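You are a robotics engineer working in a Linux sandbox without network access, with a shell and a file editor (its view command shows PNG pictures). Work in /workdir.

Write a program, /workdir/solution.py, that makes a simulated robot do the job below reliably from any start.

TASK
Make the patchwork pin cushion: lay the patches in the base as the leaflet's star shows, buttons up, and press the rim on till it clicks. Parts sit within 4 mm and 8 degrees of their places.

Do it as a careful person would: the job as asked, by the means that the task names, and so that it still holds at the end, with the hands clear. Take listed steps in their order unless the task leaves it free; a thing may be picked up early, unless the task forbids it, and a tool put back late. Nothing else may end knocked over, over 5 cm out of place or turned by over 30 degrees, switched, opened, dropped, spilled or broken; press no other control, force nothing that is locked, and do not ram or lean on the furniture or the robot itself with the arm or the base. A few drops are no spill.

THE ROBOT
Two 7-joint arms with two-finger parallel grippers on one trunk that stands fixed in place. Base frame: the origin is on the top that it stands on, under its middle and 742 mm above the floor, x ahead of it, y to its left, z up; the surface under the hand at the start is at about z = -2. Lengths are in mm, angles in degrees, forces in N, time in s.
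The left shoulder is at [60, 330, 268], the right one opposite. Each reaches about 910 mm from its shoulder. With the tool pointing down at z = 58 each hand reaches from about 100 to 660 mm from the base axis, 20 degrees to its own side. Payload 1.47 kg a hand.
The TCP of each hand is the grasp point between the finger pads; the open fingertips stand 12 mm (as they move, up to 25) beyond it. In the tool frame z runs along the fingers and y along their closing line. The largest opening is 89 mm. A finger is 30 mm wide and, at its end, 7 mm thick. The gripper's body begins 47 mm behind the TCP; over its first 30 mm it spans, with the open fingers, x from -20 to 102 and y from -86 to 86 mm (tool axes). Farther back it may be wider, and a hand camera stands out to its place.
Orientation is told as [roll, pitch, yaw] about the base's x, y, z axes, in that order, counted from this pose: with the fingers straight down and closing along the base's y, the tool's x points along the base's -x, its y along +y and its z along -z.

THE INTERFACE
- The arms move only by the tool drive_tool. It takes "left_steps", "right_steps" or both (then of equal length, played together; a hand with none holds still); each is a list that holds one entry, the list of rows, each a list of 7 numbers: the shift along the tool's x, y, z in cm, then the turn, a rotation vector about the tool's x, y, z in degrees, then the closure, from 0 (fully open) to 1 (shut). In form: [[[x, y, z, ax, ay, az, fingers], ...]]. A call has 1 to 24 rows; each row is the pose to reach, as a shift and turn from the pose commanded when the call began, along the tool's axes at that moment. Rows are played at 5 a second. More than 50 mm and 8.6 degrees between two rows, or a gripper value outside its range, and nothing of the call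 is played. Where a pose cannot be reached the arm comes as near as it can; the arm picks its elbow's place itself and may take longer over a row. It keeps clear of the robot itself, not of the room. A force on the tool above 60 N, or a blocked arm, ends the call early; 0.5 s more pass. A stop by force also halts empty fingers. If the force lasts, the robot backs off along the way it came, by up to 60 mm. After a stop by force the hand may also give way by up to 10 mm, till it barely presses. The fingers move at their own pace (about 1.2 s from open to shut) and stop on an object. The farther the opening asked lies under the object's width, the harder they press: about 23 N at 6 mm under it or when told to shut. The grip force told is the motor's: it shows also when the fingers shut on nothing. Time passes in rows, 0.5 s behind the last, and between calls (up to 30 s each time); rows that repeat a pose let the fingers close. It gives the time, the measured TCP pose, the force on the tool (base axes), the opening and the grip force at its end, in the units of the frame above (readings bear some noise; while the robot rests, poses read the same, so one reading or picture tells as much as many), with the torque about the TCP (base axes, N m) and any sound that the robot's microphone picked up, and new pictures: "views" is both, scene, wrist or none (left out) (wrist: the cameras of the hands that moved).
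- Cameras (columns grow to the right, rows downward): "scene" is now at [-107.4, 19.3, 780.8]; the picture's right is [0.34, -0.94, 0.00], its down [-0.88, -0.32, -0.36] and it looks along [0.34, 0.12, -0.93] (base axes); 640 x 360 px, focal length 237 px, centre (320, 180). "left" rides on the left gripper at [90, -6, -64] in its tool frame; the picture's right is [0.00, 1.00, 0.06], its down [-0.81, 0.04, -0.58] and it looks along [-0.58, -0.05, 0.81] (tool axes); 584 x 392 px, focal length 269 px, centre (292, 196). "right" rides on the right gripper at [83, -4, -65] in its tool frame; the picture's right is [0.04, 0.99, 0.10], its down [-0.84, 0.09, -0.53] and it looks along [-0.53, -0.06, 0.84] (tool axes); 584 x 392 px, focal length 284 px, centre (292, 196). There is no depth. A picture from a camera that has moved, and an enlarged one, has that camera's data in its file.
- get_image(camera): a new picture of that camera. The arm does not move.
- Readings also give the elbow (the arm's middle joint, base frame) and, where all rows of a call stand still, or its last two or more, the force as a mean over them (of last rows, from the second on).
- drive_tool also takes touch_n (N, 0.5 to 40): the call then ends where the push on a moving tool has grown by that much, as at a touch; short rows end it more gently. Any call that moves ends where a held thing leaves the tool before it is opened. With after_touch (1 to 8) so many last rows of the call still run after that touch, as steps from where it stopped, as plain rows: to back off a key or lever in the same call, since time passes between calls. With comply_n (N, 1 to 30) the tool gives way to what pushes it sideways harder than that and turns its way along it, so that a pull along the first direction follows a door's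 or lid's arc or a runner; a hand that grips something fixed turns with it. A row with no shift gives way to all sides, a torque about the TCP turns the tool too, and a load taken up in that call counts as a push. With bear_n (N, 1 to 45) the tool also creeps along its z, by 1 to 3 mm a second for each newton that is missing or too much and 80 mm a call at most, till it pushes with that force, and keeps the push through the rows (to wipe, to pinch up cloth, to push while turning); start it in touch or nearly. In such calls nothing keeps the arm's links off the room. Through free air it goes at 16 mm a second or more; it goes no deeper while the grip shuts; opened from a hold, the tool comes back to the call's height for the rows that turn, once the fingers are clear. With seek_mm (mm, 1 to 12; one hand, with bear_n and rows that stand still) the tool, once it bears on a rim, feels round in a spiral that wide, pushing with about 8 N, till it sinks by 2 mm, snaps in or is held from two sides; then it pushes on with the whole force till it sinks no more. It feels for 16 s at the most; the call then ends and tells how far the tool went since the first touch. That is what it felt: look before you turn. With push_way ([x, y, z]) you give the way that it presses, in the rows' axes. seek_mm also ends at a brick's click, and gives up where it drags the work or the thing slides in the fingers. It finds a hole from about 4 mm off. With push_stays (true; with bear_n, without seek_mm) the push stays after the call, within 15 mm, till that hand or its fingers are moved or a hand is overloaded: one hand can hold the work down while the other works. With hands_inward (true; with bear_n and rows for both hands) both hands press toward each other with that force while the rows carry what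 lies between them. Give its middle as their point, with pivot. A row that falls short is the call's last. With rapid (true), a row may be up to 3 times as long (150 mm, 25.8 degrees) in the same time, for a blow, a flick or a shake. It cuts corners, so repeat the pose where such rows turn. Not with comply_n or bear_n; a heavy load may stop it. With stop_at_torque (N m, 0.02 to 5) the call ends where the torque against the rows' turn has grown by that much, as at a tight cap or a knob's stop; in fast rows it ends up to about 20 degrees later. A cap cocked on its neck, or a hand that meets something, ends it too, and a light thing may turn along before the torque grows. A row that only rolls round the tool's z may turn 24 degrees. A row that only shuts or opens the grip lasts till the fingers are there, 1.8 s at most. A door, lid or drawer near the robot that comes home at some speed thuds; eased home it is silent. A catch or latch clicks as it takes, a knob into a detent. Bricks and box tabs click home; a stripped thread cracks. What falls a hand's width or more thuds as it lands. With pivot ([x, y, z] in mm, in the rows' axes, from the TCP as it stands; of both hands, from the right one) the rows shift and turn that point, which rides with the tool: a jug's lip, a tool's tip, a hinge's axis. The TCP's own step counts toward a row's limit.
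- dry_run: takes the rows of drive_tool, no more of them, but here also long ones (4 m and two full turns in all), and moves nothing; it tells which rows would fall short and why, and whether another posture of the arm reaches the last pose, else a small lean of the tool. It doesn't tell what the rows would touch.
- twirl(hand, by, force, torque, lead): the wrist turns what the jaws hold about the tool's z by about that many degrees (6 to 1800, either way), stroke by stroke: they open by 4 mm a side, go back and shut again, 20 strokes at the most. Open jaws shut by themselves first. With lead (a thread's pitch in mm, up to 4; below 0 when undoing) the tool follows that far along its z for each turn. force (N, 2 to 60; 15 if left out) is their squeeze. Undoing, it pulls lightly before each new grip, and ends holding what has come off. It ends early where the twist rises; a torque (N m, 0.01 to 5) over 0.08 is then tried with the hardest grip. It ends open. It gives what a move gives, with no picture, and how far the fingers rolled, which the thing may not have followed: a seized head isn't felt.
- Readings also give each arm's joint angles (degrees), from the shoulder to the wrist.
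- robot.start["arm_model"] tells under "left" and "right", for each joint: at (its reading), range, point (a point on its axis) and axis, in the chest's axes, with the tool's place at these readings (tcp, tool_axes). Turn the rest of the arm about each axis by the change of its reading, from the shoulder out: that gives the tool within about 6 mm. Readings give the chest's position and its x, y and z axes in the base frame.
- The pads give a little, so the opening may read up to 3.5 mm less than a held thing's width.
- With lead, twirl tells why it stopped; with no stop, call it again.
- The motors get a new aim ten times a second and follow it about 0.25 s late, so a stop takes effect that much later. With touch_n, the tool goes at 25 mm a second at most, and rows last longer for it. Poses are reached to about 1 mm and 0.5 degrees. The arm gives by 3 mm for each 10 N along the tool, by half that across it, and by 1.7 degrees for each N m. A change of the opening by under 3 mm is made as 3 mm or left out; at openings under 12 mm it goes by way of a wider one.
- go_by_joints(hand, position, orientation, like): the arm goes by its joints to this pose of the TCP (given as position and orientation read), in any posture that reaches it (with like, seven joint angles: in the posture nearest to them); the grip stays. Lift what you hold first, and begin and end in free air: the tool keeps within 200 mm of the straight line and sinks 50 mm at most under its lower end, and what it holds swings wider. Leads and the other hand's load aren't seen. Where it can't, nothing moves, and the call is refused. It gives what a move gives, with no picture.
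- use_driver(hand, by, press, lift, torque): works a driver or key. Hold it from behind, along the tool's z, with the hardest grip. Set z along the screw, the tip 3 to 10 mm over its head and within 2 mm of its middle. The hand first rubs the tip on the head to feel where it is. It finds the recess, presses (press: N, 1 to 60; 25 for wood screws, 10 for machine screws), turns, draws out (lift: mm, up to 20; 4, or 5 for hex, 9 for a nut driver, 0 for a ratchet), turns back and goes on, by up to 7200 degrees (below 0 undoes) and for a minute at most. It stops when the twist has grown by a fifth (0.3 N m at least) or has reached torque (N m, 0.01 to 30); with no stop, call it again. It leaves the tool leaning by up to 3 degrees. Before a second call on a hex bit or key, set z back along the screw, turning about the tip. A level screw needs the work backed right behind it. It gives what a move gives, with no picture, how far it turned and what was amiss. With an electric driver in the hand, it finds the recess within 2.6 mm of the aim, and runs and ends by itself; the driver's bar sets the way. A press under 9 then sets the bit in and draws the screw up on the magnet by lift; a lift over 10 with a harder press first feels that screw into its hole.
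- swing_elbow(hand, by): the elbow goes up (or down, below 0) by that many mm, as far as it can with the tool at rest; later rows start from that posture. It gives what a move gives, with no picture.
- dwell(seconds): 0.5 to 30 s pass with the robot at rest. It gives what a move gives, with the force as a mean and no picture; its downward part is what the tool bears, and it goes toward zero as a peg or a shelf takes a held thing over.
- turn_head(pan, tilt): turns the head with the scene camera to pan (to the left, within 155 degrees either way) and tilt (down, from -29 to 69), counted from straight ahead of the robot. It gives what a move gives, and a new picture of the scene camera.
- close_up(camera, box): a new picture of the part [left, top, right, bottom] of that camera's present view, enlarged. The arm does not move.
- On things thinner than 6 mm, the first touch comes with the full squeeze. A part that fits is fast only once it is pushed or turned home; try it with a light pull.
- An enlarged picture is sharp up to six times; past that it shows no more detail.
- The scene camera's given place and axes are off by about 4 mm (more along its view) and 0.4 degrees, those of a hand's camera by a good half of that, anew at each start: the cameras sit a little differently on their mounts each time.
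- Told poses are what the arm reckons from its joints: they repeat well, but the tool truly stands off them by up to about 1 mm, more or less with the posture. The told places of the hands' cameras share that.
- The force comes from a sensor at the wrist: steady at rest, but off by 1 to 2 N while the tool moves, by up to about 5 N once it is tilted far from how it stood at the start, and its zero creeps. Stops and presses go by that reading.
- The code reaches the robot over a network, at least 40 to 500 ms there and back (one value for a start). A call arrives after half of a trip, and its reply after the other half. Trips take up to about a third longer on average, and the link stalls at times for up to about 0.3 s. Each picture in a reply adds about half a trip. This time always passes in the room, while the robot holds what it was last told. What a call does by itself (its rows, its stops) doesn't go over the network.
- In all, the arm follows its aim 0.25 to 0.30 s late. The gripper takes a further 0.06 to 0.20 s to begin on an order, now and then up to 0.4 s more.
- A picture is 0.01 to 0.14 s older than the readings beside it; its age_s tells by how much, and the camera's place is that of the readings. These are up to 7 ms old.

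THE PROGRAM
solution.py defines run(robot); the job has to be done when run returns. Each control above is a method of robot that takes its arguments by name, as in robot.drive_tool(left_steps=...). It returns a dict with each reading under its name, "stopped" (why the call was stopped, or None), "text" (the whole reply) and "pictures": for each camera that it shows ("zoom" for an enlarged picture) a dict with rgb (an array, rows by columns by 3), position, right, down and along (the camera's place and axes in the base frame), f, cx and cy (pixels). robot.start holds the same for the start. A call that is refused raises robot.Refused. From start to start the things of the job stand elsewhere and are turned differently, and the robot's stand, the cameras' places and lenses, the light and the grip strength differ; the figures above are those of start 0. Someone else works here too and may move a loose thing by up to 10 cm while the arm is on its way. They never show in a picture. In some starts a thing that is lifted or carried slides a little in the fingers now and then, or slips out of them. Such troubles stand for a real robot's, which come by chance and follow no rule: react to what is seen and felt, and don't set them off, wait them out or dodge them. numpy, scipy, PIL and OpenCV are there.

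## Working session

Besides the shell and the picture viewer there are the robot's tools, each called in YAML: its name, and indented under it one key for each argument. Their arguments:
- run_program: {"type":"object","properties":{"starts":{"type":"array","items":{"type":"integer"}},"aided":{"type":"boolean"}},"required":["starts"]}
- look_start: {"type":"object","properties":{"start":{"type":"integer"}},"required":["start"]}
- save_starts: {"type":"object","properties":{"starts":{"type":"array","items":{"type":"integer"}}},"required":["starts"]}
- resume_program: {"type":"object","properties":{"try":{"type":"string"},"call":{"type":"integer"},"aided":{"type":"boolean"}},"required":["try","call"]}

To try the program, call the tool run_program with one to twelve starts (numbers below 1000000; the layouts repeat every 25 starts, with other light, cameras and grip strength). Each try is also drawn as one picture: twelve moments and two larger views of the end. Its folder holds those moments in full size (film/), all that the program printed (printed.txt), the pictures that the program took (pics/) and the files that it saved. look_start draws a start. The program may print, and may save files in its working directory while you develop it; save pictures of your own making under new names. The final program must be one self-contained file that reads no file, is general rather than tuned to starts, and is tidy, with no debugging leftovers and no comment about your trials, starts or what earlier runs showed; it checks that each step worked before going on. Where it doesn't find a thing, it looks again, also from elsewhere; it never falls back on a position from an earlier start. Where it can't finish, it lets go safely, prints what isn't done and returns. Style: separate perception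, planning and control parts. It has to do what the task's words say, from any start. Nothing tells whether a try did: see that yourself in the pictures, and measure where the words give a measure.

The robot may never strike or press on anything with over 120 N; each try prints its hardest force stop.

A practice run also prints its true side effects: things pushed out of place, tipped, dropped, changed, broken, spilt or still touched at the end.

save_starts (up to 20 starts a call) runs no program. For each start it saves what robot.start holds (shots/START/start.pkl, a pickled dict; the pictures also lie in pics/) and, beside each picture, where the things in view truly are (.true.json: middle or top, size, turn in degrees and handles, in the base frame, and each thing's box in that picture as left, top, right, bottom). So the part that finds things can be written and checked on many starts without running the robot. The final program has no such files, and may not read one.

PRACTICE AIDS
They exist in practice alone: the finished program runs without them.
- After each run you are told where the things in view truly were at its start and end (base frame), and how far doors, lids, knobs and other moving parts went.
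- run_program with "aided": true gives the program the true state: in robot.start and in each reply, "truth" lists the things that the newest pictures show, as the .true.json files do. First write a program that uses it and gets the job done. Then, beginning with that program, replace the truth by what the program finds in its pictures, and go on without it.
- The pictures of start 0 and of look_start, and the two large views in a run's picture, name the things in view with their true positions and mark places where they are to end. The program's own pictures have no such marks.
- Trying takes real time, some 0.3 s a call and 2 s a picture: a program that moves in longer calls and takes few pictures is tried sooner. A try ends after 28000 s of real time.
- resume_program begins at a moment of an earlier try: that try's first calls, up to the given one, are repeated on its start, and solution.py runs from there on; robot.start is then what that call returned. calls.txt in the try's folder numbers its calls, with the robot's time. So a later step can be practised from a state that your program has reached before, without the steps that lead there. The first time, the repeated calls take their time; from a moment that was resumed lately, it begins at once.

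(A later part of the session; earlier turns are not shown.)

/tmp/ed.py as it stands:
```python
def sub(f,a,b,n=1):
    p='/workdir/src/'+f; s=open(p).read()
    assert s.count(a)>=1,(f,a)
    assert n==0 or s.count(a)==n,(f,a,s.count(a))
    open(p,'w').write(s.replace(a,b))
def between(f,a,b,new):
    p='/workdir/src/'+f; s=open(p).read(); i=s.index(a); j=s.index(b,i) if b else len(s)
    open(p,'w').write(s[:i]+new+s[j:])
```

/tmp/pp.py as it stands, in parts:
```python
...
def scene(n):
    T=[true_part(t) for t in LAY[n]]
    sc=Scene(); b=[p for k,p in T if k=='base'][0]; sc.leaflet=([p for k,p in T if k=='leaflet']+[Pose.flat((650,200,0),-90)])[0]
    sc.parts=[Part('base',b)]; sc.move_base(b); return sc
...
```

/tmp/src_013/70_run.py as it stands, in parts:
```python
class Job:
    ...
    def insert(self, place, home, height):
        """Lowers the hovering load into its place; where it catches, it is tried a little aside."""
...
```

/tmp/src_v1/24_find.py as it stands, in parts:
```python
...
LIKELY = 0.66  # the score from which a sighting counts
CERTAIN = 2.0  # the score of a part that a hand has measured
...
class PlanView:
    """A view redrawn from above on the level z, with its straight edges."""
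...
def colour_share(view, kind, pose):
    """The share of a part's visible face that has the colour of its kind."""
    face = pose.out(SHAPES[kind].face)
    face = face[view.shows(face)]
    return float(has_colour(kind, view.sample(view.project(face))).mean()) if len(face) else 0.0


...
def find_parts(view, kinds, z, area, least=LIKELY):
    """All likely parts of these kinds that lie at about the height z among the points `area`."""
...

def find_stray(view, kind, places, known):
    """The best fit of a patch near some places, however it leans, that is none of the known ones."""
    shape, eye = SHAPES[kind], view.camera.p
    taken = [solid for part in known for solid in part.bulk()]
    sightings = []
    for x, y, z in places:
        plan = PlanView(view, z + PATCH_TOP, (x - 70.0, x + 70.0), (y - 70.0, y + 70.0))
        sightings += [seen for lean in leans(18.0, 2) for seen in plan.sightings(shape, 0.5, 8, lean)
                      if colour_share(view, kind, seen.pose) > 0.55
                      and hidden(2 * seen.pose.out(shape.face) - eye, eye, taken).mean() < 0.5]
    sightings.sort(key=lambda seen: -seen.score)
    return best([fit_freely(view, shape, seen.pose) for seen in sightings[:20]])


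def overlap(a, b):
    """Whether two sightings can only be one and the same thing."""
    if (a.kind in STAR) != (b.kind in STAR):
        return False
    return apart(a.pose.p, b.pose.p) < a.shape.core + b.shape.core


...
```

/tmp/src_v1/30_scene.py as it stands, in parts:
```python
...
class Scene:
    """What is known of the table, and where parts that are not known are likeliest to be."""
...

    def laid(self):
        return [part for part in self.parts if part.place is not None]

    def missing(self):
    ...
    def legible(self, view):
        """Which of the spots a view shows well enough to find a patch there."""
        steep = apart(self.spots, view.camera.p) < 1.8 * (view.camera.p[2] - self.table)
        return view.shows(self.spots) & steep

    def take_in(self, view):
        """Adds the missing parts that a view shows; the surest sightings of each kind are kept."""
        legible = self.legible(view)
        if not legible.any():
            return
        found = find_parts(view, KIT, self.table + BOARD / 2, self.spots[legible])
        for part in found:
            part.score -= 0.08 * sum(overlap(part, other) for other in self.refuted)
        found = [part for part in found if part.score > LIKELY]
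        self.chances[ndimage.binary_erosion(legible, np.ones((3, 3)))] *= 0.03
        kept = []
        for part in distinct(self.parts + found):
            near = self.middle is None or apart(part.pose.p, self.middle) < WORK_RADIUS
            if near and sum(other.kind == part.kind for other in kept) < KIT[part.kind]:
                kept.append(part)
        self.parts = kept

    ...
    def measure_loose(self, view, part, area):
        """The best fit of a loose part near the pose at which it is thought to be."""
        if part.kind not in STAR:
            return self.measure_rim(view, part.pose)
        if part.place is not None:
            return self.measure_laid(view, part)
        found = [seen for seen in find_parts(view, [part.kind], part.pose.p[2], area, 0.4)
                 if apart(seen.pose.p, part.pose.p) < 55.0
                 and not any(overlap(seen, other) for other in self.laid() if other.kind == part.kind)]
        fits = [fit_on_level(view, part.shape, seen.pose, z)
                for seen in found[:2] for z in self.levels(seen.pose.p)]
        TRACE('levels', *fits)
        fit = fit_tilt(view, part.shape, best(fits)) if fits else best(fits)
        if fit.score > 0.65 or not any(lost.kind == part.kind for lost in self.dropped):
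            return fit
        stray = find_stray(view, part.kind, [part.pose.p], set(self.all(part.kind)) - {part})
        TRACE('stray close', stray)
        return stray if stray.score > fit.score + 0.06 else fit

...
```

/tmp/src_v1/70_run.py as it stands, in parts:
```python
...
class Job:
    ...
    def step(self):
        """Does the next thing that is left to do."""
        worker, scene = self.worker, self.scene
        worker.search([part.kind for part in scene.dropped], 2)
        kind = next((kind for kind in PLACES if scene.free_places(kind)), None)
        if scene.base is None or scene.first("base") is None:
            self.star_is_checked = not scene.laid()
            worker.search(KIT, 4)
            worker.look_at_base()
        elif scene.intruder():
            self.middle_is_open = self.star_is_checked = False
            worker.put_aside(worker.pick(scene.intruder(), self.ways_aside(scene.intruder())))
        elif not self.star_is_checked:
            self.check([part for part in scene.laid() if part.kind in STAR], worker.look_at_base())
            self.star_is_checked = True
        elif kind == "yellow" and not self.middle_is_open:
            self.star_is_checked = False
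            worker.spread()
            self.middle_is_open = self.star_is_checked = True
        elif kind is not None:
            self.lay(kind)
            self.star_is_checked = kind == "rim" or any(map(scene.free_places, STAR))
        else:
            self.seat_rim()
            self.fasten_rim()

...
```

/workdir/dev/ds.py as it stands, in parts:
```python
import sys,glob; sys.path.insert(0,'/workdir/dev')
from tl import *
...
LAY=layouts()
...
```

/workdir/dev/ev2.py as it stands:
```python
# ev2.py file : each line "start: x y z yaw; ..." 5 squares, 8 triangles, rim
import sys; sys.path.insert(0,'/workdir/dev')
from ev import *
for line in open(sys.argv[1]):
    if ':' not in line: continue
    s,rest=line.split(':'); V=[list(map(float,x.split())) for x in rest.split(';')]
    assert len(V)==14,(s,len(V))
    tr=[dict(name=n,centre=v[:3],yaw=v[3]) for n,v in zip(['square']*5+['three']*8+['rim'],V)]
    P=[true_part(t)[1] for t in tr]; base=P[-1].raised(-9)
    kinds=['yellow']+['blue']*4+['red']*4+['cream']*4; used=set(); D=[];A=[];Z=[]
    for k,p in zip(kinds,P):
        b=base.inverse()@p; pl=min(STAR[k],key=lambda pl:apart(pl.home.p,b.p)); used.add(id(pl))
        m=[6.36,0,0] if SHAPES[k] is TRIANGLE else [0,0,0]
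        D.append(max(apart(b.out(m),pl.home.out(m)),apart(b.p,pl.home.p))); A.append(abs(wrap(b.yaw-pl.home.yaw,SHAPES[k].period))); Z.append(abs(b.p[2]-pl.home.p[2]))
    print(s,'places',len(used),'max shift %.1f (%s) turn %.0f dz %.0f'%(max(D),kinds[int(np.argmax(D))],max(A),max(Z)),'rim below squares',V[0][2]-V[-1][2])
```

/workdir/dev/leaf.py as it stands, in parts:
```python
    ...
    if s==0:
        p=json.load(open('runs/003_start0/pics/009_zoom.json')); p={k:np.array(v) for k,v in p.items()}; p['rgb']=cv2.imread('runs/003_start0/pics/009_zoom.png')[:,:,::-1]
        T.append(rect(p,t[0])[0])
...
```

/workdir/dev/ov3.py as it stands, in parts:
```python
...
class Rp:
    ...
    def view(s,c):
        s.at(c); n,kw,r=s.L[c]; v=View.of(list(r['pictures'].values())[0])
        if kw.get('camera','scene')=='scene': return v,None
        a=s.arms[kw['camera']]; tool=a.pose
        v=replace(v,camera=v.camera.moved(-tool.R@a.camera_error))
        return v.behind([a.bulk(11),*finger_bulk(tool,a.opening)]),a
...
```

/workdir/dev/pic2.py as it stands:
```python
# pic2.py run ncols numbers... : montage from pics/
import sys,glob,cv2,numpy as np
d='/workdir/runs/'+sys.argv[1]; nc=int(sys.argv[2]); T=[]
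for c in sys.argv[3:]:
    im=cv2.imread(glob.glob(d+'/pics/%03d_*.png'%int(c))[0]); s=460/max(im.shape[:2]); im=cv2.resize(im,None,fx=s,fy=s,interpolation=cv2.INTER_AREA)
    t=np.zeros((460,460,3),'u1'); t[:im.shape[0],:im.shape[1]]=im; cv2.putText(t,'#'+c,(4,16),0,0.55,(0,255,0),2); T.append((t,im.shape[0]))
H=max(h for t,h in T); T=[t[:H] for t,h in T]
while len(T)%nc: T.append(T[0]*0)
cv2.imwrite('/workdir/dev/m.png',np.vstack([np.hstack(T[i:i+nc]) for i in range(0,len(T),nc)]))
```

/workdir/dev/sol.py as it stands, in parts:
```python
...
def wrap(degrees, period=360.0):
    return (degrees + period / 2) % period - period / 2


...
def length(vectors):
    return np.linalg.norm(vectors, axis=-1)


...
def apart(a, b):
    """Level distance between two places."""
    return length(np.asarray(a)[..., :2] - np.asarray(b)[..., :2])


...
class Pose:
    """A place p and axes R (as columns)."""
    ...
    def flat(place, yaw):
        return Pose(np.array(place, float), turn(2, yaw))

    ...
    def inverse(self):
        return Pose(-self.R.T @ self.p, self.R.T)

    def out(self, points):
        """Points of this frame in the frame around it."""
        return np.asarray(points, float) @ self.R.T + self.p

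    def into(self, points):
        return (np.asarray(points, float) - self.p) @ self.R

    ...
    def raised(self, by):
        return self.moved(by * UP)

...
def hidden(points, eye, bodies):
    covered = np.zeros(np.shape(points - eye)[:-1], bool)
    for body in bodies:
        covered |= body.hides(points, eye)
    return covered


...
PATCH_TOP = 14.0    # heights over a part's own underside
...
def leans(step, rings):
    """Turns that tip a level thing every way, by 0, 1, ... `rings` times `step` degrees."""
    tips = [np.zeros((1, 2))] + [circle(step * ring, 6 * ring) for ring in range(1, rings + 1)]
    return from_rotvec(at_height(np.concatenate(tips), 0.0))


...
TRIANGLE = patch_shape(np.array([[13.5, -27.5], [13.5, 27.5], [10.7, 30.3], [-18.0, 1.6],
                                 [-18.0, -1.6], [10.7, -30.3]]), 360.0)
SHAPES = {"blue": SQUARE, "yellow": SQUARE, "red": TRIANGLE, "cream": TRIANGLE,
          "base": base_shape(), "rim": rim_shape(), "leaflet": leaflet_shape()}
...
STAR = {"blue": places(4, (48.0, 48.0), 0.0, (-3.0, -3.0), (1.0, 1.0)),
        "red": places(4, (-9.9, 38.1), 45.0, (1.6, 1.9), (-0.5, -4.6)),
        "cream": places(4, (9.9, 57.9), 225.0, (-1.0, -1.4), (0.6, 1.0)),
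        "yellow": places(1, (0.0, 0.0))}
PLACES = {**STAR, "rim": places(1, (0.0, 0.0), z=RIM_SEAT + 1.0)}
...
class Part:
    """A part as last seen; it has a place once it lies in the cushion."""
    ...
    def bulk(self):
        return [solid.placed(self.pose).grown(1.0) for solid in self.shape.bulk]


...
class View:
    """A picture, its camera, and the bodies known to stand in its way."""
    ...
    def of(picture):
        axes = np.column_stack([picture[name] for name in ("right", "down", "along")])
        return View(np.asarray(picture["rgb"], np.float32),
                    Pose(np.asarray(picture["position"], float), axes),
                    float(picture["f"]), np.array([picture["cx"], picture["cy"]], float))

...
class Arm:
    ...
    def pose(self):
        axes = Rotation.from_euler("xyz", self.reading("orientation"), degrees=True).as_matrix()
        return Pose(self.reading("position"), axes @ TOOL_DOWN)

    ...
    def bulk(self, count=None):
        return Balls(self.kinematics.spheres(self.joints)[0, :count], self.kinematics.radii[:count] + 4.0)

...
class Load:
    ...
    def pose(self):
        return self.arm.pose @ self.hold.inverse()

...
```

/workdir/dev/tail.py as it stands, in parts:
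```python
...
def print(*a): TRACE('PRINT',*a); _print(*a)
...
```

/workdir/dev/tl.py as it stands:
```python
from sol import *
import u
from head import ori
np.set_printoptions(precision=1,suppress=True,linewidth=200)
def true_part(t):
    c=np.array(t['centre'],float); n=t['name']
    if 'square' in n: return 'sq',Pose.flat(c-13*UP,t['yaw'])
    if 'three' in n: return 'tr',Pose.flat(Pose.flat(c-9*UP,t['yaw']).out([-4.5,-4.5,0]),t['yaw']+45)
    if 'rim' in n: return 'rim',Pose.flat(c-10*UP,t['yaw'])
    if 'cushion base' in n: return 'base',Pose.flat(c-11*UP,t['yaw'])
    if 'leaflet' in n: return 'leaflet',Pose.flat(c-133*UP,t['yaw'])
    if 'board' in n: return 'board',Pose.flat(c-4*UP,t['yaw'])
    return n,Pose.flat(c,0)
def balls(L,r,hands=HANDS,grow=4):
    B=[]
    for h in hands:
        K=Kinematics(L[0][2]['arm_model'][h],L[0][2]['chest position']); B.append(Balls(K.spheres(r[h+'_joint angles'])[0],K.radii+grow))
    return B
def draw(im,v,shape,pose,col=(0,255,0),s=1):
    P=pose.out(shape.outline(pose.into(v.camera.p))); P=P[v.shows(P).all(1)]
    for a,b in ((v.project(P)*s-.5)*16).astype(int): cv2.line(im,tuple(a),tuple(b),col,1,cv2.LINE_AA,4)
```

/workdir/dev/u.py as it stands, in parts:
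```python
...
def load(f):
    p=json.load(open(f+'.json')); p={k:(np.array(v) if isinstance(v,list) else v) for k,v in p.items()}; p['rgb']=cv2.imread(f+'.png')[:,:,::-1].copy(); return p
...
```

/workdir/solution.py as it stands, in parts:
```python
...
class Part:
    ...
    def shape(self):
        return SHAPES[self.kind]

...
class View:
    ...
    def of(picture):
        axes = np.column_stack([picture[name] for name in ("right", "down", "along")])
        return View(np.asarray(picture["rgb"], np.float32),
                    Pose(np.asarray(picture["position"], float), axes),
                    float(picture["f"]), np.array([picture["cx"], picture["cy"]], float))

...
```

run_program:
  starts: [150,151,152,153,154,155,156,157]

```text
start 150: the program ran to its end; ended at 677 s after 400 calls; force stops 0; side effects: none; picture: runs/054_start150/film.png
truly, at the start (base frame, mm): square patch middle [403.0, 333.0, 19.0], turned -82.0 degrees; square patch middle [401.0, 418.0, 19.0], turned -83.0 degrees; square patch middle [86.0, -82.0, 11.0], turned -93.0 degrees; square patch middle [293.0, 495.0, 19.0], turned -91.0 degrees; three-cornered patch middle [201.0, 28.0, 15.0], turned -86.0 degrees; three-cornered patch middle [392.0, 505.0, 15.0], turned -91.0 degrees; three-cornered patch middle [291.0, 420.0, 15.0], turned -83.0 degrees; three-cornered patch middle [201.0, 323.0, 15.0], turned 88.0 degrees; three-cornered patch middle [-9.0, -188.0, 7.0], turned 148.0 degrees; three-cornered patch middle [307.0, 327.0, 15.0], turned 90.0 degrees; three-cornered patch middle [413.0, 243.0, 15.0], turned 96.0 degrees; cushion rim middle [360.0, -179.0, 16.0], turned -92.0 degrees; brown project board middle [308.0, 175.0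, 2.0], turned -88.0 degrees; weighted cushion base middle [263.0, 174.0, 17.0], turned -88.0 degrees; pin cushion leaflet middle [602.0, 233.0, 131.0], turned -87.0 degrees
truly, at the end (base frame, mm): square patch middle [263.0, 174.0, 29.0], turned -178.0 degrees; square patch middle [212.0, 221.0, 29.0], turned -178.0 degrees; square patch middle [313.0, 127.0, 29.0], turned -178.0 degrees; square patch middle [310.0, 224.0, 29.0], turned -88.0 degrees; square patch middle [215.0, 124.0, 29.0], turned -178.0 degrees; three-cornered patch middle [255.0, 215.0, 25.0], turned 2.0 degrees; three-cornered patch middle [306.0, 181.0, 25.0], turned -88.0 degrees; three-cornered patch middle [219.0, 166.0, 25.0], turned 92.0 degrees; three-cornered patch middle [270.0, 130.0, 25.0], turned -178.0 degrees; three-cornered patch middle [316.0, 169.0, 25.0], turned 92.0 degrees; three-cornered patch middle [210.0, 179.0, 25.0], turned -87.0 degrees; three-cornered patch middle [264.0, 229.0, 25.0], turned -178.0 degrees; three-cornered patch middle [257.0, 119.0, 25.0], turned 2.0 degrees; cushion rim middle [263.0, 174.0, 26.0], turned -89.0 degrees
The pin cushion is made.

start 151: the program ran to its end; ended at 576 s after 366 calls; force stops 0; side effects: none; picture: runs/054_start151/film.png
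truly, at the start (base frame, mm): square patch middle [456.0, 30.0, 13.0], turned -73.0 degrees; square patch middle [224.0, 155.0, 13.0], turned -83.0 degrees; square patch middle [440.0, 114.0, 13.0], turned -74.0 degrees; square patch middle [322.0, 173.0, 13.0], turned -82.0 degrees; three-cornered patch middle [234.0, 81.0, 9.0], turned -75.0 degrees; three-cornered patch middle [303.0, -303.0, 9.0], turned -77.0 degrees; three-cornered patch middle [419.0, 198.0, 9.0], turned -82.0 degrees; three-cornered patch middle [332.0, 99.0, 9.0], turned -74.0 degrees; three-cornered patch middle [257.0, -11.0, 9.0], turned 97.0 degrees; three-cornered patch middle [328.0, -396.0, 9.0], turned 104.0 degrees; three-cornered patch middle [362.0, 9.0, 9.0], turned 99.0 degrees; three-cornered patch middle [479.0, -57.0, 9.0], turned 105.0 degrees; cushion rim middle [520.0, -388.0, 10.0], turned -70.0 degrees; pin cushion leaflet middle [660.0, 19.0, 125.0], turned -72.0 degrees; brown project board middle [386.0, -140.0, -3.0], turned -79.0 degrees; weighted cushion base middle [342.0, -149.0, 12.0], turned -79.0 degrees
truly, at the end (base frame, mm): square patch middle [341.0, -150.0, 23.0], turned -79.0 degrees; square patch middle [285.0, -111.0, 23.0], turned -169.0 degrees; square patch middle [380.0, -94.0, 23.0], turned -80.0 degrees; square patch middle [302.0, -206.0, 23.0], turned 10.0 degrees; square patch middle [398.0, -188.0, 23.0], turned -79.0 degrees; three-cornered patch middle [356.0, -191.0, 19.0], turned -169.0 degrees; three-cornered patch middle [383.0, -136.0, 19.0], turned -79.0 degrees; three-cornered patch middle [300.0, -164.0, 19.0], turned 101.0 degrees; three-cornered patch middle [327.0, -109.0, 19.0], turned 11.0 degrees; three-cornered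 patch middle [395.0, -146.0, 19.0], turned 101.0 degrees; three-cornered patch middle [345.0, -203.0, 19.0], turned 10.0 degrees; three-cornered patch middle [337.0, -95.0, 19.0], turned -169.0 degrees; three-cornered patch middle [286.0, -154.0, 19.0], turned -78.0 degrees; cushion rim middle [341.0, -150.0, 20.0], turned -79.0 degrees
The pin cushion is made.

start 152: the program ran to its end; ended at 1046 s after 519 calls; force stops 0; side effects: none; picture: runs/054_start152/film.png
truly, at the start (base frame, mm): square patch middle [469.0, 128.0, 14.0], turned -43.0 degrees; square patch middle [584.0, -333.0, 14.0], turned 74.0 degrees; square patch middle [400.0, -212.0, 14.0], turned 83.0 degrees; square patch middle [864.0, 228.0, 6.0], turned -107.0 degrees; square patch middle [487.0, -312.0, 14.0], turned 75.0 degrees; three-cornered patch middle [604.0, -261.0, 10.0], turned 82.0 degrees; three-cornered patch middle [687.0, 120.0, 10.0], turned 80.0 degrees; three-cornered patch middle [258.0, -273.0, 2.0], turned 41.0 degrees; three-cornered patch middle [506.0, -240.0, 10.0], turned 83.0 degrees; three-cornered patch middle [617.0, -167.0, 10.0], turned -106.0 degrees; three-cornered patch middle [927.0, 301.0, 2.0], turned -23.0 degrees; three-cornered patch middle [513.0, -146.0, 10.0], turned -104.0 degrees; three-cornered patch middle [430.0, -39.0, 10.0], turned -98.0 degrees; cushion rim middle [515.0, 272.0, 11.0], turned -107.0 degrees; pin cushion leaflet middle [249.0, -12.0, 126.0], turned 82.0 degrees; brown project board middle [548.0, 2.0, -2.0], turned 78.0 degrees
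truly, at the end (base frame, mm): square patch middle [593.0, -8.0, 24.0], turned -102.0 degrees; square patch middle [555.0, 50.0, 24.0], turned 78.0 degrees; square patch middle [535.0, -45.0, 24.0], turned 78.0 degrees; square patch middle [650.0, 30.0, 24.0], turned 168.0 degrees; square patch middle [630.0, -65.0, 24.0], turned 78.0 degrees; three-cornered patch middle [636.0, -9.0, 20.0], turned -102.0 degrees; three-cornered patch middle [595.0, 36.0, 20.0], turned -12.0 degrees; three-cornered patch middle [590.0, -52.0, 20.0], turned 168.0 degrees; three-cornered patch middle [549.0, -4.0, 20.0], turned 78.0 degrees; three-cornered patch middle [541.0, 10.0, 20.0], turned -103.0 degrees; three-cornered patch middle [644.0, -25.0, 20.0], turned 77.0 degrees; three-cornered patch middle [575.0, -59.0, 20.0], turned -12.0 degrees; three-cornered patch middle [611.0, 43.0, 20.0], turned 167.0 degrees; cushion rim middle [593.0, -8.0, 21.0], turned 168.0 degrees
Setback: a cream patch is not where it was seen
Setback: a cream patch is not where it was seen
Setback: a cream patch is not where it was seen
Setback: a cream patch is nowhere to be seen
The pin cushion is made.

start 153: the program ran to its end; ended at 694 s after 416 calls; force stops 0; side effects: none; picture: runs/054_start153/film.png
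truly, at the start (base frame, mm): square patch middle [478.0, 212.0, 17.0], turned -90.0 degrees; square patch middle [290.0, 396.0, 17.0], turned -100.0 degrees; square patch middle [486.0, 296.0, 17.0], turned -91.0 degrees; square patch middle [70.0, -204.0, 9.0], turned -11.0 degrees; square patch middle [390.0, 386.0, 17.0], turned -99.0 degrees; three-cornered patch middle [279.0, 323.0, 13.0], turned -92.0 degrees; three-cornered patch middle [237.0, -65.0, 13.0], turned -94.0 degrees; three-cornered patch middle [489.0, 383.0, 13.0], turned -99.0 degrees; three-cornered patch middle [378.0, 313.0, 13.0], turned -91.0 degrees; three-cornered patch middle [276.0, 228.0, 13.0], turned 80.0 degrees; three-cornered patch middle [-36.0, -216.0, 5.0], turned -56.0 degrees; three-cornered patch middle [381.0, 218.0, 13.0], turned 82.0 degrees; three-cornered patch middle [475.0, 121.0, 13.0], turned 88.0 degrees; cushion rim middle [398.0, -276.0, 14.0], turned 11.0 degrees; pin cushion leaflet middle [651.0, 145.0, 129.0], turned -99.0 degrees; weighted cushion base middle [318.0, 72.0, 15.0], turned -96.0 degrees
truly, at the end (base frame, mm): square patch middle [318.0, 72.0, 27.0], turned 84.0 degrees; square patch middle [274.0, 126.0, 27.0], turned -6.0 degrees; square patch middle [371.0, 115.0, 27.0], turned -97.0 degrees; square patch middle [265.0, 29.0, 27.0], turned -96.0 degrees; square patch middle [362.0, 19.0, 27.0], turned 174.0 degrees; three-cornered patch middle [316.0, 116.0, 23.0], turned -5.0 degrees; three-cornered patch middle [362.0, 72.0, 23.0], turned -95.0 degrees; three-cornered patch middle [274.0, 70.0, 23.0], turned 85.0 degrees; three-cornered patch middle [321.0, 29.0, 23.0], turned 175.0 degrees; three-cornered patch middle [371.0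, 59.0, 23.0], turned 84.0 degrees; three-cornered patch middle [264.0, 83.0, 23.0], turned -96.0 degrees; three-cornered patch middle [330.0, 124.0, 23.0], turned 175.0 degrees; three-cornered patch middle [305.0, 18.0, 23.0], turned -6.0 degrees; cushion rim middle [318.0, 72.0, 24.0], turned -6.0 degrees
Setback: stopped in row 5 (left hand): the held thing left the tool; the commanded pose is now the measured one
Setback: a yellow patch slipped out of the fingers
The pin cushion is made.

start 154: the program ran to its end; ended at 737 s after 393 calls; force stops 0; side effects: none; picture: runs/054_start154/film.png
truly, at the start (base frame, mm): square patch middle [412.0, 234.0, 13.0], turned -74.0 degrees; square patch middle [180.0, 359.0, 13.0], turned -84.0 degrees; square patch middle [396.0, 317.0, 13.0], turned -75.0 degrees; square patch middle [151.0, -221.0, 5.0], turned -132.0 degrees; square patch middle [279.0, 377.0, 13.0], turned -83.0 degrees; three-cornered patch middle [190.0, 285.0, 9.0], turned -76.0 degrees; three-cornered patch middle [258.0, -99.0, 9.0], turned -78.0 degrees; three-cornered patch middle [375.0, 402.0, 9.0], turned -83.0 degrees; three-cornered patch middle [288.0, 303.0, 9.0], turned -75.0 degrees; three-cornered patch middle [213.0, 193.0, 9.0], turned 96.0 degrees; three-cornered patch middle [192.0, -341.0, 1.0], turned -140.0 degrees; three-cornered patch middle [318.0, 213.0, 9.0], turned 98.0 degrees; three-cornered patch middle [435.0, 146.0, 9.0], turned 104.0 degrees; cushion rim middle [483.0, -205.0, 10.0], turned 37.0 degrees; pin cushion leaflet middle [620.0, 186.0, 125.0], turned -84.0 degrees; brown project board middle [341.0, 63.0, -4.0], turned -80.0 degrees
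truly, at the end (base frame, mm): square patch middle [297.0, 55.0, 23.0], turned -79.0 degrees; square patch middle [258.0, -2.0, 23.0], turned 10.0 degrees; square patch middle [337.0, 112.0, 23.0], turned -80.0 degrees; square patch middle [354.0, 16.0, 23.0], turned -81.0 degrees; square patch middle [241.0, 94.0, 23.0], turned 10.0 degrees; three-cornered patch middle [256.0, 40.0, 19.0], turned 101.0 degrees; three-cornered patch middle [338.0, 71.0, 19.0], turned -80.0 degrees; three-cornered patch middle [311.0, 14.0, 19.0], turned -170.0 degrees; three-cornered patch middle [282.0, 97.0, 19.0], turned 10.0 degrees; three-cornered patch middle [351.0, 57.0, 19.0], turned 99.0 degrees; three-cornered patch middle [293.0, 110.0, 19.0], turned -169.0 degrees; three-cornered patch middle [300.0, 1.0, 19.0], turned 9.0 degrees; three-cornered patch middle [243.0, 51.0, 19.0], turned -80.0 degrees; cushion rim middle [297.0, 55.0, 20.0], turned 100.0 degrees
Setback: stopped in row 1 (right hand): the held thing left the tool; the commanded pose is now the measured one
The pin cushion is made.

start 155: the program ran to its end; ended at 641 s after 383 calls; force stops 0; side effects: none; picture: runs/054_start155/film.png
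truly, at the start (base frame, mm): square patch middle [491.0, 289.0, 20.0], turned -92.0 degrees; square patch middle [310.0, 480.0, 20.0], turned -102.0 degrees; square patch middle [502.0, 373.0, 20.0], turned -93.0 degrees; square patch middle [109.0, -218.0, 12.0], turned -105.0 degrees; square patch middle [409.0, 466.0, 20.0], turned -101.0 degrees; three-cornered patch middle [296.0, 406.0, 16.0], turned -94.0 degrees; three-cornered patch middle [242.0, 20.0, 16.0], turned -96.0 degrees; three-cornered patch middle [508.0, 460.0, 16.0], turned -101.0 degrees; three-cornered patch middle [395.0, 393.0, 16.0], turned -93.0 degrees; three-cornered patch middle [290.0, 312.0, 16.0], turned 78.0 degrees; three-cornered patch middle [134.0, -82.0, 8.0], turned 11.0 degrees; three-cornered patch middle [229.0, 395.0, 8.0], turned -56.0 degrees; three-cornered patch middle [486.0, 199.0, 16.0], turned 86.0 degrees; cushion rim middle [429.0, -140.0, 17.0], turned 65.0 degrees; brown project board middle [371.0, 149.0, 3.0], turned -98.0 degrees; weighted cushion base middle [327.0, 155.0, 18.0], turned -98.0 degrees
truly, at the end (base frame, mm): square patch middle [326.0, 155.0, 30.0], turned 172.0 degrees; square patch middle [272.0, 114.0, 30.0], turned 173.0 degrees; square patch middle [368.0, 101.0, 30.0], turned -98.0 degrees; square patch middle [285.0, 210.0, 30.0], turned 171.0 degrees; square patch middle [381.0, 198.0, 30.0], turned -98.0 degrees; three-cornered patch middle [325.0, 200.0, 26.0], turned -8.0 degrees; three-cornered patch middle [370.0, 158.0, 26.0], turned -98.0 degrees; three-cornered patch middle [283.0, 155.0, 26.0], turned 82.0 degrees; three-cornered patch middle [325.0, 112.0, 26.0], turned 172.0 degrees; three-cornered patch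 middle [341.0, 209.0, 26.0], turned 172.0 degrees; three-cornered patch middle [273.0, 169.0, 26.0], turned -97.0 degrees; three-cornered patch middle [313.0, 102.0, 26.0], turned -8.0 degrees; three-cornered patch middle [379.0, 141.0, 26.0], turned 82.0 degrees; cushion rim middle [326.0, 156.0, 27.0], turned -8.0 degrees
The pin cushion is made.

start 156: the program ran to its end; ended at 622 s after 382 calls; force stops 0; side effects: none; picture: runs/054_start156/film.png
truly, at the start (base frame, mm): square patch middle [388.0, -101.0, 15.0], turned 82.0 degrees; square patch middle [545.0, -312.0, 15.0], turned 72.0 degrees; square patch middle [367.0, -183.0, 15.0], turned 81.0 degrees; square patch middle [919.0, 184.0, 7.0], turned 160.0 degrees; square patch middle [448.0, -287.0, 15.0], turned 73.0 degrees; three-cornered patch middle [568.0, -240.0, 11.0], turned 80.0 degrees; three-cornered patch middle [668.0, 136.0, 11.0], turned 78.0 degrees; three-cornered patch middle [350.0, -268.0, 11.0], turned 73.0 degrees; three-cornered patch middle [471.0, -215.0, 11.0], turned 81.0 degrees; three-cornered patch middle [585.0, -148.0, 11.0], turned -108.0 degrees; three-cornered patch middle [853.0, 323.0, 3.0], turned 2.0 degrees; three-cornered patch middle [482.0, -121.0, 11.0], turned -106.0 degrees; three-cornered patch middle [404.0, -11.0, 11.0], turned -100.0 degrees; cushion rim middle [519.0, 305.0, 12.0], turned 77.0 degrees; pin cushion leaflet middle [225.0, 4.0, 127.0], turned 77.0 degrees; brown project board middle [524.0, 24.0, -1.0], turned 76.0 degrees
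truly, at the end (base frame, mm): square patch middle [568.0, 13.0, 25.0], turned 75.0 degrees; square patch middle [602.0, -46.0, 25.0], turned 76.0 degrees; square patch middle [508.0, -22.0, 25.0], turned 76.0 degrees; square patch middle [626.0, 49.0, 25.0], turned 76.0 degrees; square patch middle [533.0, 73.0, 25.0], turned 75.0 degrees; three-cornered patch middle [612.0, 8.0, 21.0], turned -105.0 degrees; three-cornered patch middle [524.0, 17.0, 21.0], turned 75.0 degrees; three-cornered patch middle [562.0, -30.0, 21.0], turned 165.0 degrees; three-cornered patch middle [572.0, 56.0, 21.0], turned -15.0 degrees; three-cornered patch middle [547.0, -38.0, 21.0], turned -14.0 degrees; three-cornered patch middle [586.0, 65.0, 21.0], turned 166.0 degrees; three-cornered patch middle [518.0, 34.0, 21.0], turned -105.0 degrees; three-cornered patch middle [619.0, -7.0, 21.0], turned 75.0 degrees; cushion rim middle [568.0, 13.0, 22.0], turned 166.0 degrees
The pin cushion is made.

start 157: the program ran to its end; ended at 735 s after 371 calls; force stops 0; side effects: none; picture: runs/054_start157/film.png
truly, at the start (base frame, mm): square patch middle [407.0, -120.0, 19.0], turned 90.0 degrees; square patch middle [595.0, -305.0, 19.0], turned 80.0 degrees; square patch middle [399.0, -205.0, 19.0], turned 89.0 degrees; square patch middle [887.0, 229.0, 11.0], turned -53.0 degrees; square patch middle [496.0, -295.0, 19.0], turned 81.0 degrees; three-cornered patch middle [606.0, -231.0, 15.0], turned 88.0 degrees; three-cornered patch middle [648.0, 157.0, 15.0], turned 86.0 degrees; three-cornered patch middle [396.0, -291.0, 15.0], turned 81.0 degrees; three-cornered patch middle [507.0, -221.0, 15.0], turned 89.0 degrees; three-cornered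 patch middle [680.0, -121.0, 7.0], turned 126.0 degrees; three-cornered patch middle [770.0, 274.0, 7.0], turned -74.0 degrees; three-cornered patch middle [504.0, -126.0, 15.0], turned -98.0 degrees; three-cornered patch middle [410.0, -29.0, 15.0], turned -92.0 degrees; cushion rim middle [478.0, 371.0, 15.0], turned -93.0 degrees; pin cushion leaflet middle [240.0, -73.0, 131.0], turned 85.0 degrees; brown project board middle [522.0, 24.0, 2.0], turned 84.0 degrees
truly, at the end (base frame, mm): square patch middle [569.0, 19.0, 29.0], turned 84.0 degrees; square patch middle [524.0, 73.0, 29.0], turned 84.0 degrees; square patch middle [612.0, -34.0, 29.0], turned 84.0 degrees; square patch middle [621.0, 63.0, 29.0], turned 174.0 degrees; square patch middle [515.0, -24.0, 29.0], turned 84.0 degrees; three-cornered patch middle [610.0, 22.0, 25.0], turned -95.0 degrees; three-cornered patch middle [565.0, 63.0, 25.0], turned -5.0 degrees; three-cornered patch middle [569.0, -24.0, 25.0], turned 175.0 degrees; three-cornered patch middle [524.0, 18.0, 25.0], turned 85.0 degrees; three-cornered patch middle [620.0, 7.0, 25.0], turned 83.0 degrees; three-cornered patch middle [580.0, 72.0, 25.0], turned 173.0 degrees; three-cornered patch middle [556.0, -34.0, 25.0], turned -5.0 degrees; three-cornered patch middle [515.0, 32.0, 25.0], turned -96.0 degrees; cushion rim middle [568.0, 20.0, 26.0], turned -6.0 degrees
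Setback: a cream patch is not where it was seen
The pin cushion is made.
```

```bash
cd /workdir; cat > dev/r054.txt <<'E'
150: 263 174 29 -178;212 221 29 -178;313 127 29 -178;310 224 29 -88;215 124 29 -178;255 215 25 2;306 181 25 -88;219 166 25 92;270 130 25 -178;316 169 25 92;210 179 25 -87;264 229 25 -178;257 119 25 2;263 174 26 -89
151: 341 -150 23 -79;285 -111 23 -169;380 -94 23 -80;302 -206 23 10;398 -188 23 -79;356 -191 19 -169;383 -136 19 -79;300 -164 19 101;327 -109 19 11;395 -146 19 101;345 -203 19 10;337 -95 19 -169;286 -154 19 -78;341 -150 20 -79
152: 593 -8 24 -102;555 50 24 78;535 -45 24 78;650 30 24 168;630 -65 24 78;636 -9 20 -102;595 36 20 -12;590 -52 20 168;549 -4 20 78;541 10 20 -103;644 -25 20 77;575 -59 20 -12;611 43 20 167;593 -8 21 168
153: 318 72 27 84;274 126 27 -6;371 115 27 -97;265 29 27 -96;362 19 27 174;316 116 23 -5;362 72 23 -95;274 70 23 85;321 29 23 175;371 59 23 84;264 83 23 -96;330 124 23 175;305 18 23 -6;318 72 24 -6
154: 297 55 23 -79;258 -2 23 10;337 112 23 -80;354 16 23 -81;241 94 23 10;256 40 19 101;338 71 19 -80;311 14 19 -170;282 97 19 10;351 57 19 99;293 110 19 -169;300 1 19 9;243 51 19 -80;297 55 20 100
155: 326 155 30 172;272 114 30 173;368 101 30 -98;285 210 30 171;381 198 30 -98;325 200 26 -8;370 158 26 -98;283 155 26 82;325 112 26 172;341 209 26 172;273 169 26 -97;313 102 26 -8;379 141 26 82;326 156 27 -8
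156: 568 13 25 75;602 -46 25 76;508 -22 25 76;626 49 25 76;533 73 25 75;612 8 21 -105;524 17 21 75;562 -30 21 165;572 56 21 -15;547 -38 21 -14;586 65 21 166;518 34 21 -105;619 -7 21 75;568 13 22 166
157: 569 19 29 84;524 73 29 84;612 -34 29 84;621 63 29 174;515 -24 29 84;610 22 25 -95;565 63 25 -5;569 -24 25 175;524 18 25 85;620 7 25 83;580 72 25 173;556 -34 25 -5;515 32 25 -96;568 20 26 -6
E
python3 dev/ev2.py dev/r054.txt; cmp solution.py dev/final_v2.py && echo same
cat > dev/where.py <<'E'
import json,glob,numpy as np,sys,cv2
lo,hi=int(sys.argv[2]),int(sys.argv[3]); bx,by=map(float,sys.argv[4:6])
for f in sorted(glob.glob('/workdir/runs/'+sys.argv[1]+'/pics/*.json')):
    n=int(f.split('/')[-1][:3])
    if not lo<=n<=hi: continue
    j=json.load(open(f)); p=np.array(j['position']); R=np.array([j['right'],j['down'],j['along']]).T
    h,w=cv2.imread(f.replace('.json','.png')).shape[:2]
    d=R@[(w/2-j['cx'])/j['f'],(h/2-j['cy'])/j['f'],1]; t=p-d*(p[2]-10)/d[2]
    if p[2]<600 and np.hypot(t[0]-bx,t[1]-by)>130: print('%d z%d (%d %d);'%(n,p[2],t[0],t[1]),end=' ')
E
python3 dev/where.py 054_start152 0 600 593 -8
```

```text
150 places 13 max shift 3.9 (cream) turn 2 dz 1 rim below squares 3.0
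151 places 13 max shift 1.8 (cream) turn 1 dz 1 rim below squares 3.0
152 places 13 max shift 2.6 (red) turn 1 dz 1 rim below squares 3.0
153 places 13 max shift 2.5 (cream) turn 1 dz 1 rim below squares 3.0
154 places 13 max shift 3.3 (red) turn 1 dz 1 rim below squares 3.0
155 places 13 max shift 2.8 (red) turn 1 dz 1 rim below squares 3.0
156 places 13 max shift 3.0 (cream) turn 1 dz 1 rim below squares 3.0
157 places 13 max shift 2.2 (cream) turn 1 dz 1 rim below squares 3.0
same
0 z360 (560 222); 26 z312 (318 -278); 29 z277 (371 226); 52 z177 (415 -211); 77 z177 (504 -317); 101 z177 (603 -337); 128 z222 (872 219); 151 z182 (697 117); 177 z176 (513 -245); 199 z177 (612 -266); 221 z219 (260 -270); 241 z182 (400 -208); 263 z330 (381 7); 265 z317 (380 130); 267 z178 (515 -151); 289 z314 (356 -125); 292 z330 (82 -4); 299 z177 (630 -174); 323 z332 (202 422); 325 z325 (375 -5); 327 z178 (435 -41); 348 z309 (1000 29); 352 z277 (126 309); 354 z262 (381 205); 374 z311 (522 -145); 396 z316 (521 -145); 417 z302 (492 -117); 435 z315 (371 -2); 442 z286 (993 -119); 447 z283 (991 175); 449 z223 (921 293); 470 z176 (608 -267); 504 z177 (473 120); 527 z172 (525 225); 
```

```bash
cd /workdir && cat > dev/ev3.py <<'E'
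import sys; sys.path.insert(0,'/workdir/dev')
from ev import *
from ds import LAY
A={k:[] for k in STAR}; M=[]
for f in sys.argv[1:]:
  for line in open(f):
    if ':' not in line: continue
    s,rest=line.split(':'); V=[list(map(float,x.split())) for x in rest.split(';')]
    tr=[dict(name=n,centre=v[:3],yaw=v[3]) for n,v in zip(['square']*5+['three']*8+['rim'],V)]
    P=[true_part(t)[1] for t in tr]; rim=P[-1].raised(-9)
    b0=dict(true_part(t) for t in LAY[int(s)%25] if 'yaw' in t)['base']
    yaw=b0.yaw+0.5*wrap(rim.yaw-b0.yaw,90)*0
    base=Pose.flat(rim.p,yaw); row=[]
    for k,p,v in zip(['yellow']+['blue']*4+['red']*4+['cream']*4,P,V):
        b=base.inverse()@p; pl=min(STAR[k],key=lambda pl:apart(pl.home.p,b.p)); q=Pose.flat([0,0,0],90*STAR[k].index(pl))
        m=[6.36,0,0] if SHAPES[k] is TRIANGLE else [0,0,0]
        d=q.into(b.out(m)-pl.home.out(m))[:2]; A[k].append(d); row.append((length(d),k,d))
    w=max(row,key=lambda r:r[0]); M.append((w[0],s,w[1],w[2],rim.p[:2]-b0.p[:2],wrap(rim.yaw-b0.yaw,90)))
for k in A: a=np.array(A[k]); print(k,len(a),a.mean(0),a.std(0),np.percentile(length(a),[50,90,99,100]))
for m in sorted(M,key=lambda m:-m[0])[:8]: print('%.1f'%m[0],*m[1:])
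E
python3 dev/ev3.py dev/r04[89].txt dev/r05[04].txt; grep -h "laid" runs/053_*/trace.txt | tail -13 | cut -c1-120
```

```text
blue 128 [0.6 0.7] [0.6 0.6] [1.3 1.8 2.2 2.3]
red 128 [-1.2  0.7] [0.9 0.8] [1.6 2.6 3.1 3.3]
cream 128 [1.2 0.8] [1.  0.7] [1.8 2.6 3.2 3.4]
yellow 32 [-0.  -0.1] [0.7 0.5] [1.  1.4 1.4 1.4]
3.4 148 cream [3.3 0.9] [1. 1.] -1.0
3.3 154 red [-3.2  0.6] [0. 0.] 0.0
3.2 136 cream [2.4 2.1] [1. 0.] 1.4210854715202004e-14
3.1 147 red [-1.8  2.5] [0. 0.] -1.0
3.1 128 cream [3.  0.8] [1. 0.] 0.0
2.9 133 red [-2.6 -1.3] [0. 0.] 0.0
2.9 137 red [-2.3  1.8] [ 0. -1.] 0.0
2.9 150 cream [-2.5  1.5] [0. 0.] -1.0
#376 675s laid cream fit<246.1 174.4 8.7 y-139.2 t0.0> s0.70 v0.93 <-1.3 0.2 -0.0 y-1.6 t0.0> 100
#376 675s laid cream fit<290.9 102.6 8.7 y131.3 t0.0> s0.63 v1.00 <-1.6 0.1 0.0 y-1.0 t0.0> 100
#376 675s laid yellow fit<232.8 116.2 8.7 y-2.7 t0.0> s0.69 v1.00 <-0.2 -0.4 -0.0 y-0.0 t0.0> 96
#376 675s laid cream fit<218.3 58.8 8.7 y40.9 t0.0> s0.62 v1.00 <-1.4 1.0 0.0 y-1.5 t0.0> 100
#376 675s laid red fit<223.8 158.7 8.7 y43.1 t0.0> s0.58 v1.00 <2.2 3.1 -0.0 y0.7 t0.0> 82
#376 675s laid blue fit<283.9 163.1 8.7 y177.3 t0.0> s0.64 v1.00 <1.2 1.0 0.0 y-0.1 t0.0> 96
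#376 675s laid red fit<192.4 109.3 8.7 y132.8 t0.0> s0.60 v1.00 <1.9 0.5 -0.0 y0.5 t0.0> 88
#376 675s laid blue fit<186.1 167.1 8.7 y86.0 t0.0> s0.58 v0.86 <0.5 0.7 -0.0 y-1.4 t0.0> 100
#376 675s laid blue fit<279.4 65.2 8.7 y-92.7 t0.0> s0.61 v1.00 <1.0 1.2 0.0 y-0.1 t0.0> 96
#376 675s laid blue fit<181.9 69.8 8.7 y-94.1 t0.0> s0.62 v1.00 <0.4 0.9 -0.0 y-1.4 t0.0> 96
#376 675s laid red fit<240.1 76.2 8.7 y-137.1 t0.0> s0.57 v1.00 <1.5 0.8 0.0 y0.6 t0.0> 90
#376 675s laid red fit<271.5 125.6 8.7 y-47.9 t0.0> s0.63 v1.00 <-0.4 1.1 0.0 y-0.2 t0.0> 80
#376 675s laid cream fit<174.4 129.1 8.7 y-46.2 t0.0> s0.66 v1.00 <-0.6 -0.4 -0.0 y1.4 t0.0> 100
```

```bash
cd /workdir && ls runs/054_start152/pics | grep png | awk -F_ '$1>=340 && $1<=450' | sed 's/_zoom.png//' | tr '\n' ' '; echo; python3 dev/where.py 054_start152 340 440 5930 -8
```

```text
340 346 348 352 354 357_scene.png 358 359 360 361 362 363 364 365 366 369 372 374 376 379_scene.png 380 381 382 383 384 385 386 387 388 391 393 396 398 401_scene.png 402 403 404 405 406 407 408 409 410 413 415 417 420 423_scene.png 424 425 426 427 428 429 430 431 432 435 442 447 449 
340 z142 (620 18); 346 z191 (621 17); 348 z309 (1000 29); 352 z277 (126 309); 354 z262 (381 205); 369 z173 (600 -61); 372 z315 (585 -58); 374 z311 (522 -145); 376 z334 (649 65); 391 z173 (600 -61); 393 z316 (584 -58); 396 z316 (521 -145); 398 z282 (638 60); 413 z173 (599 -61); 415 z305 (580 -55); 417 z302 (492 -117); 420 z329 (675 38); 435 z315 (371 -2); 
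```

```bash
cd /workdir && python3 dev/pic2.py 054_start152 3 358 369 372 366 348 447
```

```text
(no output)
```

View /workdir/dev/m.png

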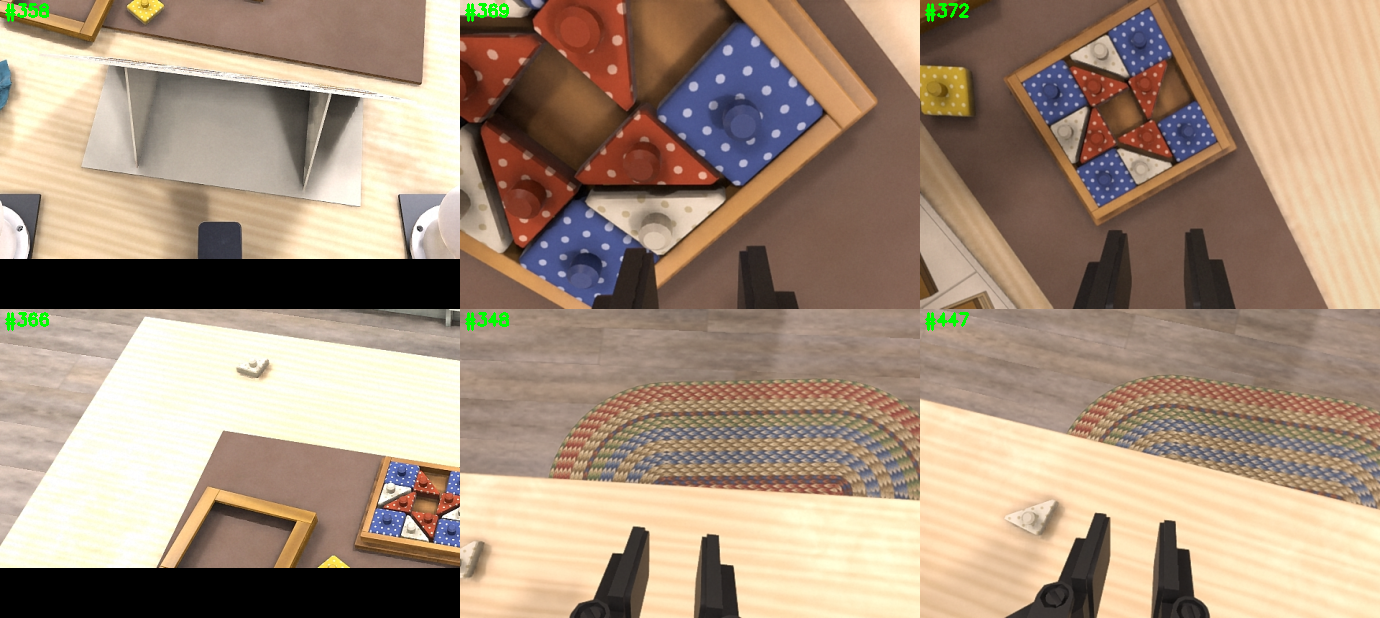

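```bash
cd /workdir && cat > /tmp/e.py <<'E'
import sys; sys.path.insert(0,'/workdir/dev')
from ed import *
between('24_find.py','def find_stray(','    sightings.sort(key','''def lines_up(view, shape, pose, known):
    """Whether a shape at this pose lies mostly before or behind known parts, and so is one of them."""
    eye, solids = view.camera.p, [solid for part in known for solid in part.bulk()]
    return hidden(2 * pose.out(shape.face) - eye, eye, solids).mean() >= 0.5


def find_stray(view, kind, places, known):
    """The best fit of a patch near some places, however it leans, that is none of the known ones."""
    shape, sightings = SHAPES[kind], []
    for x, y, z in places:
        plan = PlanView(view, z + PATCH_TOP, (x - 70.0, x + 70.0), (y - 70.0, y + 70.0))
        sightings += [seen for lean in leans(18.0, 2) for seen in plan.sightings(shape, 0.5, 8, lean)
                      if colour_share(view, kind, seen.pose) > 0.55
                      and not lines_up(view, shape, seen.pose, known)]
''')
sub('30_scene.py','''        found = [part for part in found if part.score > LIKELY]
''','''        found = [part for part in found if part.score > LIKELY
                 and not lines_up(view, part.shape, part.pose, self.laid(part.kind))]
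''')
sub('30_scene.py','''    def laid(self):
        return [part for part in self.parts if part.place is not None]
''','''    def laid(self, *kinds):
        return [part for part in self.parts if part.kind in (kinds or PLACES) and part.place is not None]
''')
sub('30_scene.py','for other in self.laid() if other.kind == part.kind)]','for other in self.laid(part.kind))]')
sub('70_run.py','[part for part in scene.laid() if part.kind in STAR]','scene.laid(*STAR)')
E
python3 /tmp/e.py && dev/build.sh && cat > /tmp/t.py <<'E'
import sys,json; sys.path.insert(0,'/workdir/dev')
from tl import *
laid=[Part('cream',true_part(dict(name='three',centre=c,yaw=y))[1],CERTAIN,STAR['cream'][0]) for c,y in (([541,10,20],-103),([575,-59,20],-12),([611,43,20],167))]
for n in range(358,367):
    f='/workdir/runs/054_start152/pics/%d_zoom'%n; j=json.load(open(f+'.json')); j['rgb']=cv2.imread(f+'.png')[:,:,::-1].copy(); v=View.of(j)
    sc=Scene(); sc.table=-6.; lg=sc.legible(v)
    if lg.any():
        for p in find_parts(v,['cream'],sc.table+4,sc.spots[lg],0.55): print(n,p.pose.p,'%.2f'%p.score,lines_up(v,p.shape,p.pose,laid),'%.2f'%hidden(2*p.pose.out(p.shape.face)-v.camera.p,v.camera.p,[s for q in laid for s in q.bulk()]).mean(),any(overlap(p,q) for q in laid))
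E
python3 /tmp/t.py; python3 dev/pic2.py 049_start139 3 362 374 383
```

```text
358 [121.  269.1   0. ] 0.55 False 0.00 False
359 [640.4  43.3  -0. ] 0.74 True 0.50 False
360 [640.3  41.8  -0. ] 0.84 True 0.50 False
360 [559.5   9.4   0. ] 0.79 False 0.42 True
360 [592.7 -68.1  -0. ] 0.77 False 0.45 False
361 [  22.9 -306.1   -0. ] 0.64 False 0.00 False
361 [ 104.4 -284.4   -0. ] 0.57 False 0.00 False
362 [ -7.1 367.7   0. ] 0.56 False 0.00 False
362 [ -5.6 324.9   0. ] 0.56 False 0.00 False
363 [640.6  41.6  -0. ] 0.88 False 0.47 False
363 [593.1 -67.4  -0. ] 0.84 False 0.45 False
363 [560.9   9.4   0. ] 0.80 False 0.40 False
364 [640.6  41.5  -0. ] 0.88 True 0.50 False
364 [560.7   9.4  -0. ] 0.80 False 0.40 False
365 [640.7  41.6  -0. ] 0.88 False 0.47 False
365 [593.2 -67.5  -0. ] 0.84 False 0.47 False
365 [560.4   9.4  -0. ] 0.80 False 0.40 False
366 [640.5  41.6  -0. ] 0.88 False 0.47 False
366 [560.3   9.3   0. ] 0.79 False 0.40 False
```

View /workdir/dev/m.png

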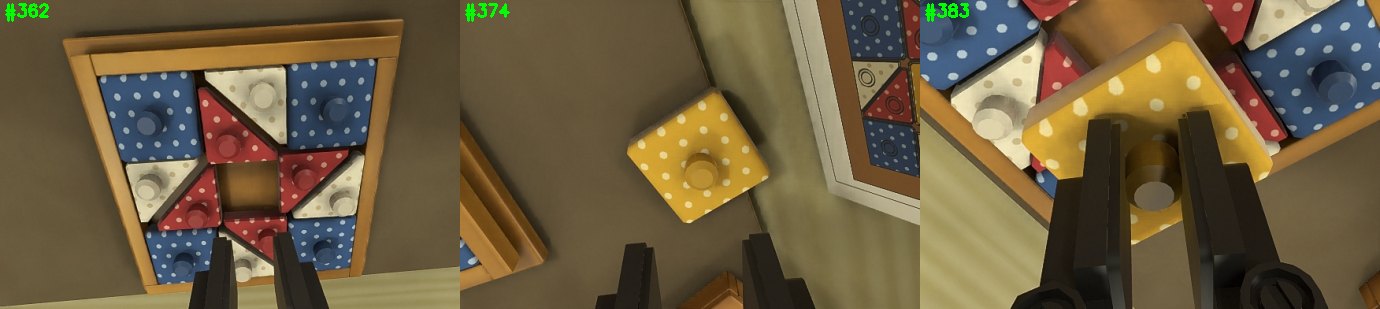

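```bash
cd /workdir && cat > /tmp/e.py <<'E'
import sys; sys.path.insert(0,'/workdir/dev')
from ed import *
between('24_find.py','def lines_up(','\n\ndef find_stray','''def shared_sight(view, shape, pose, known):
    """The share of a shape's face that lies before or behind known parts, and so may be theirs."""
    eye, solids = view.camera.p, [solid for part in known for solid in part.bulk()]
    return hidden(2 * pose.out(shape.face) - eye, eye, solids).mean()
''')
sub('24_find.py','and not lines_up(view, shape, seen.pose, known)]','and shared_sight(view, shape, seen.pose, known) < 0.5]')
sub('30_scene.py','and not lines_up(view, part.shape, part.pose, self.laid(part.kind))]','and shared_sight(view, part.shape, part.pose, self.laid(part.kind)) < 0.25]')
E
python3 /tmp/e.py && dev/build.sh; python3 dev/pic2.py 049_start139 3 397 406 420 423 431 439
```

```text
(no output)
```

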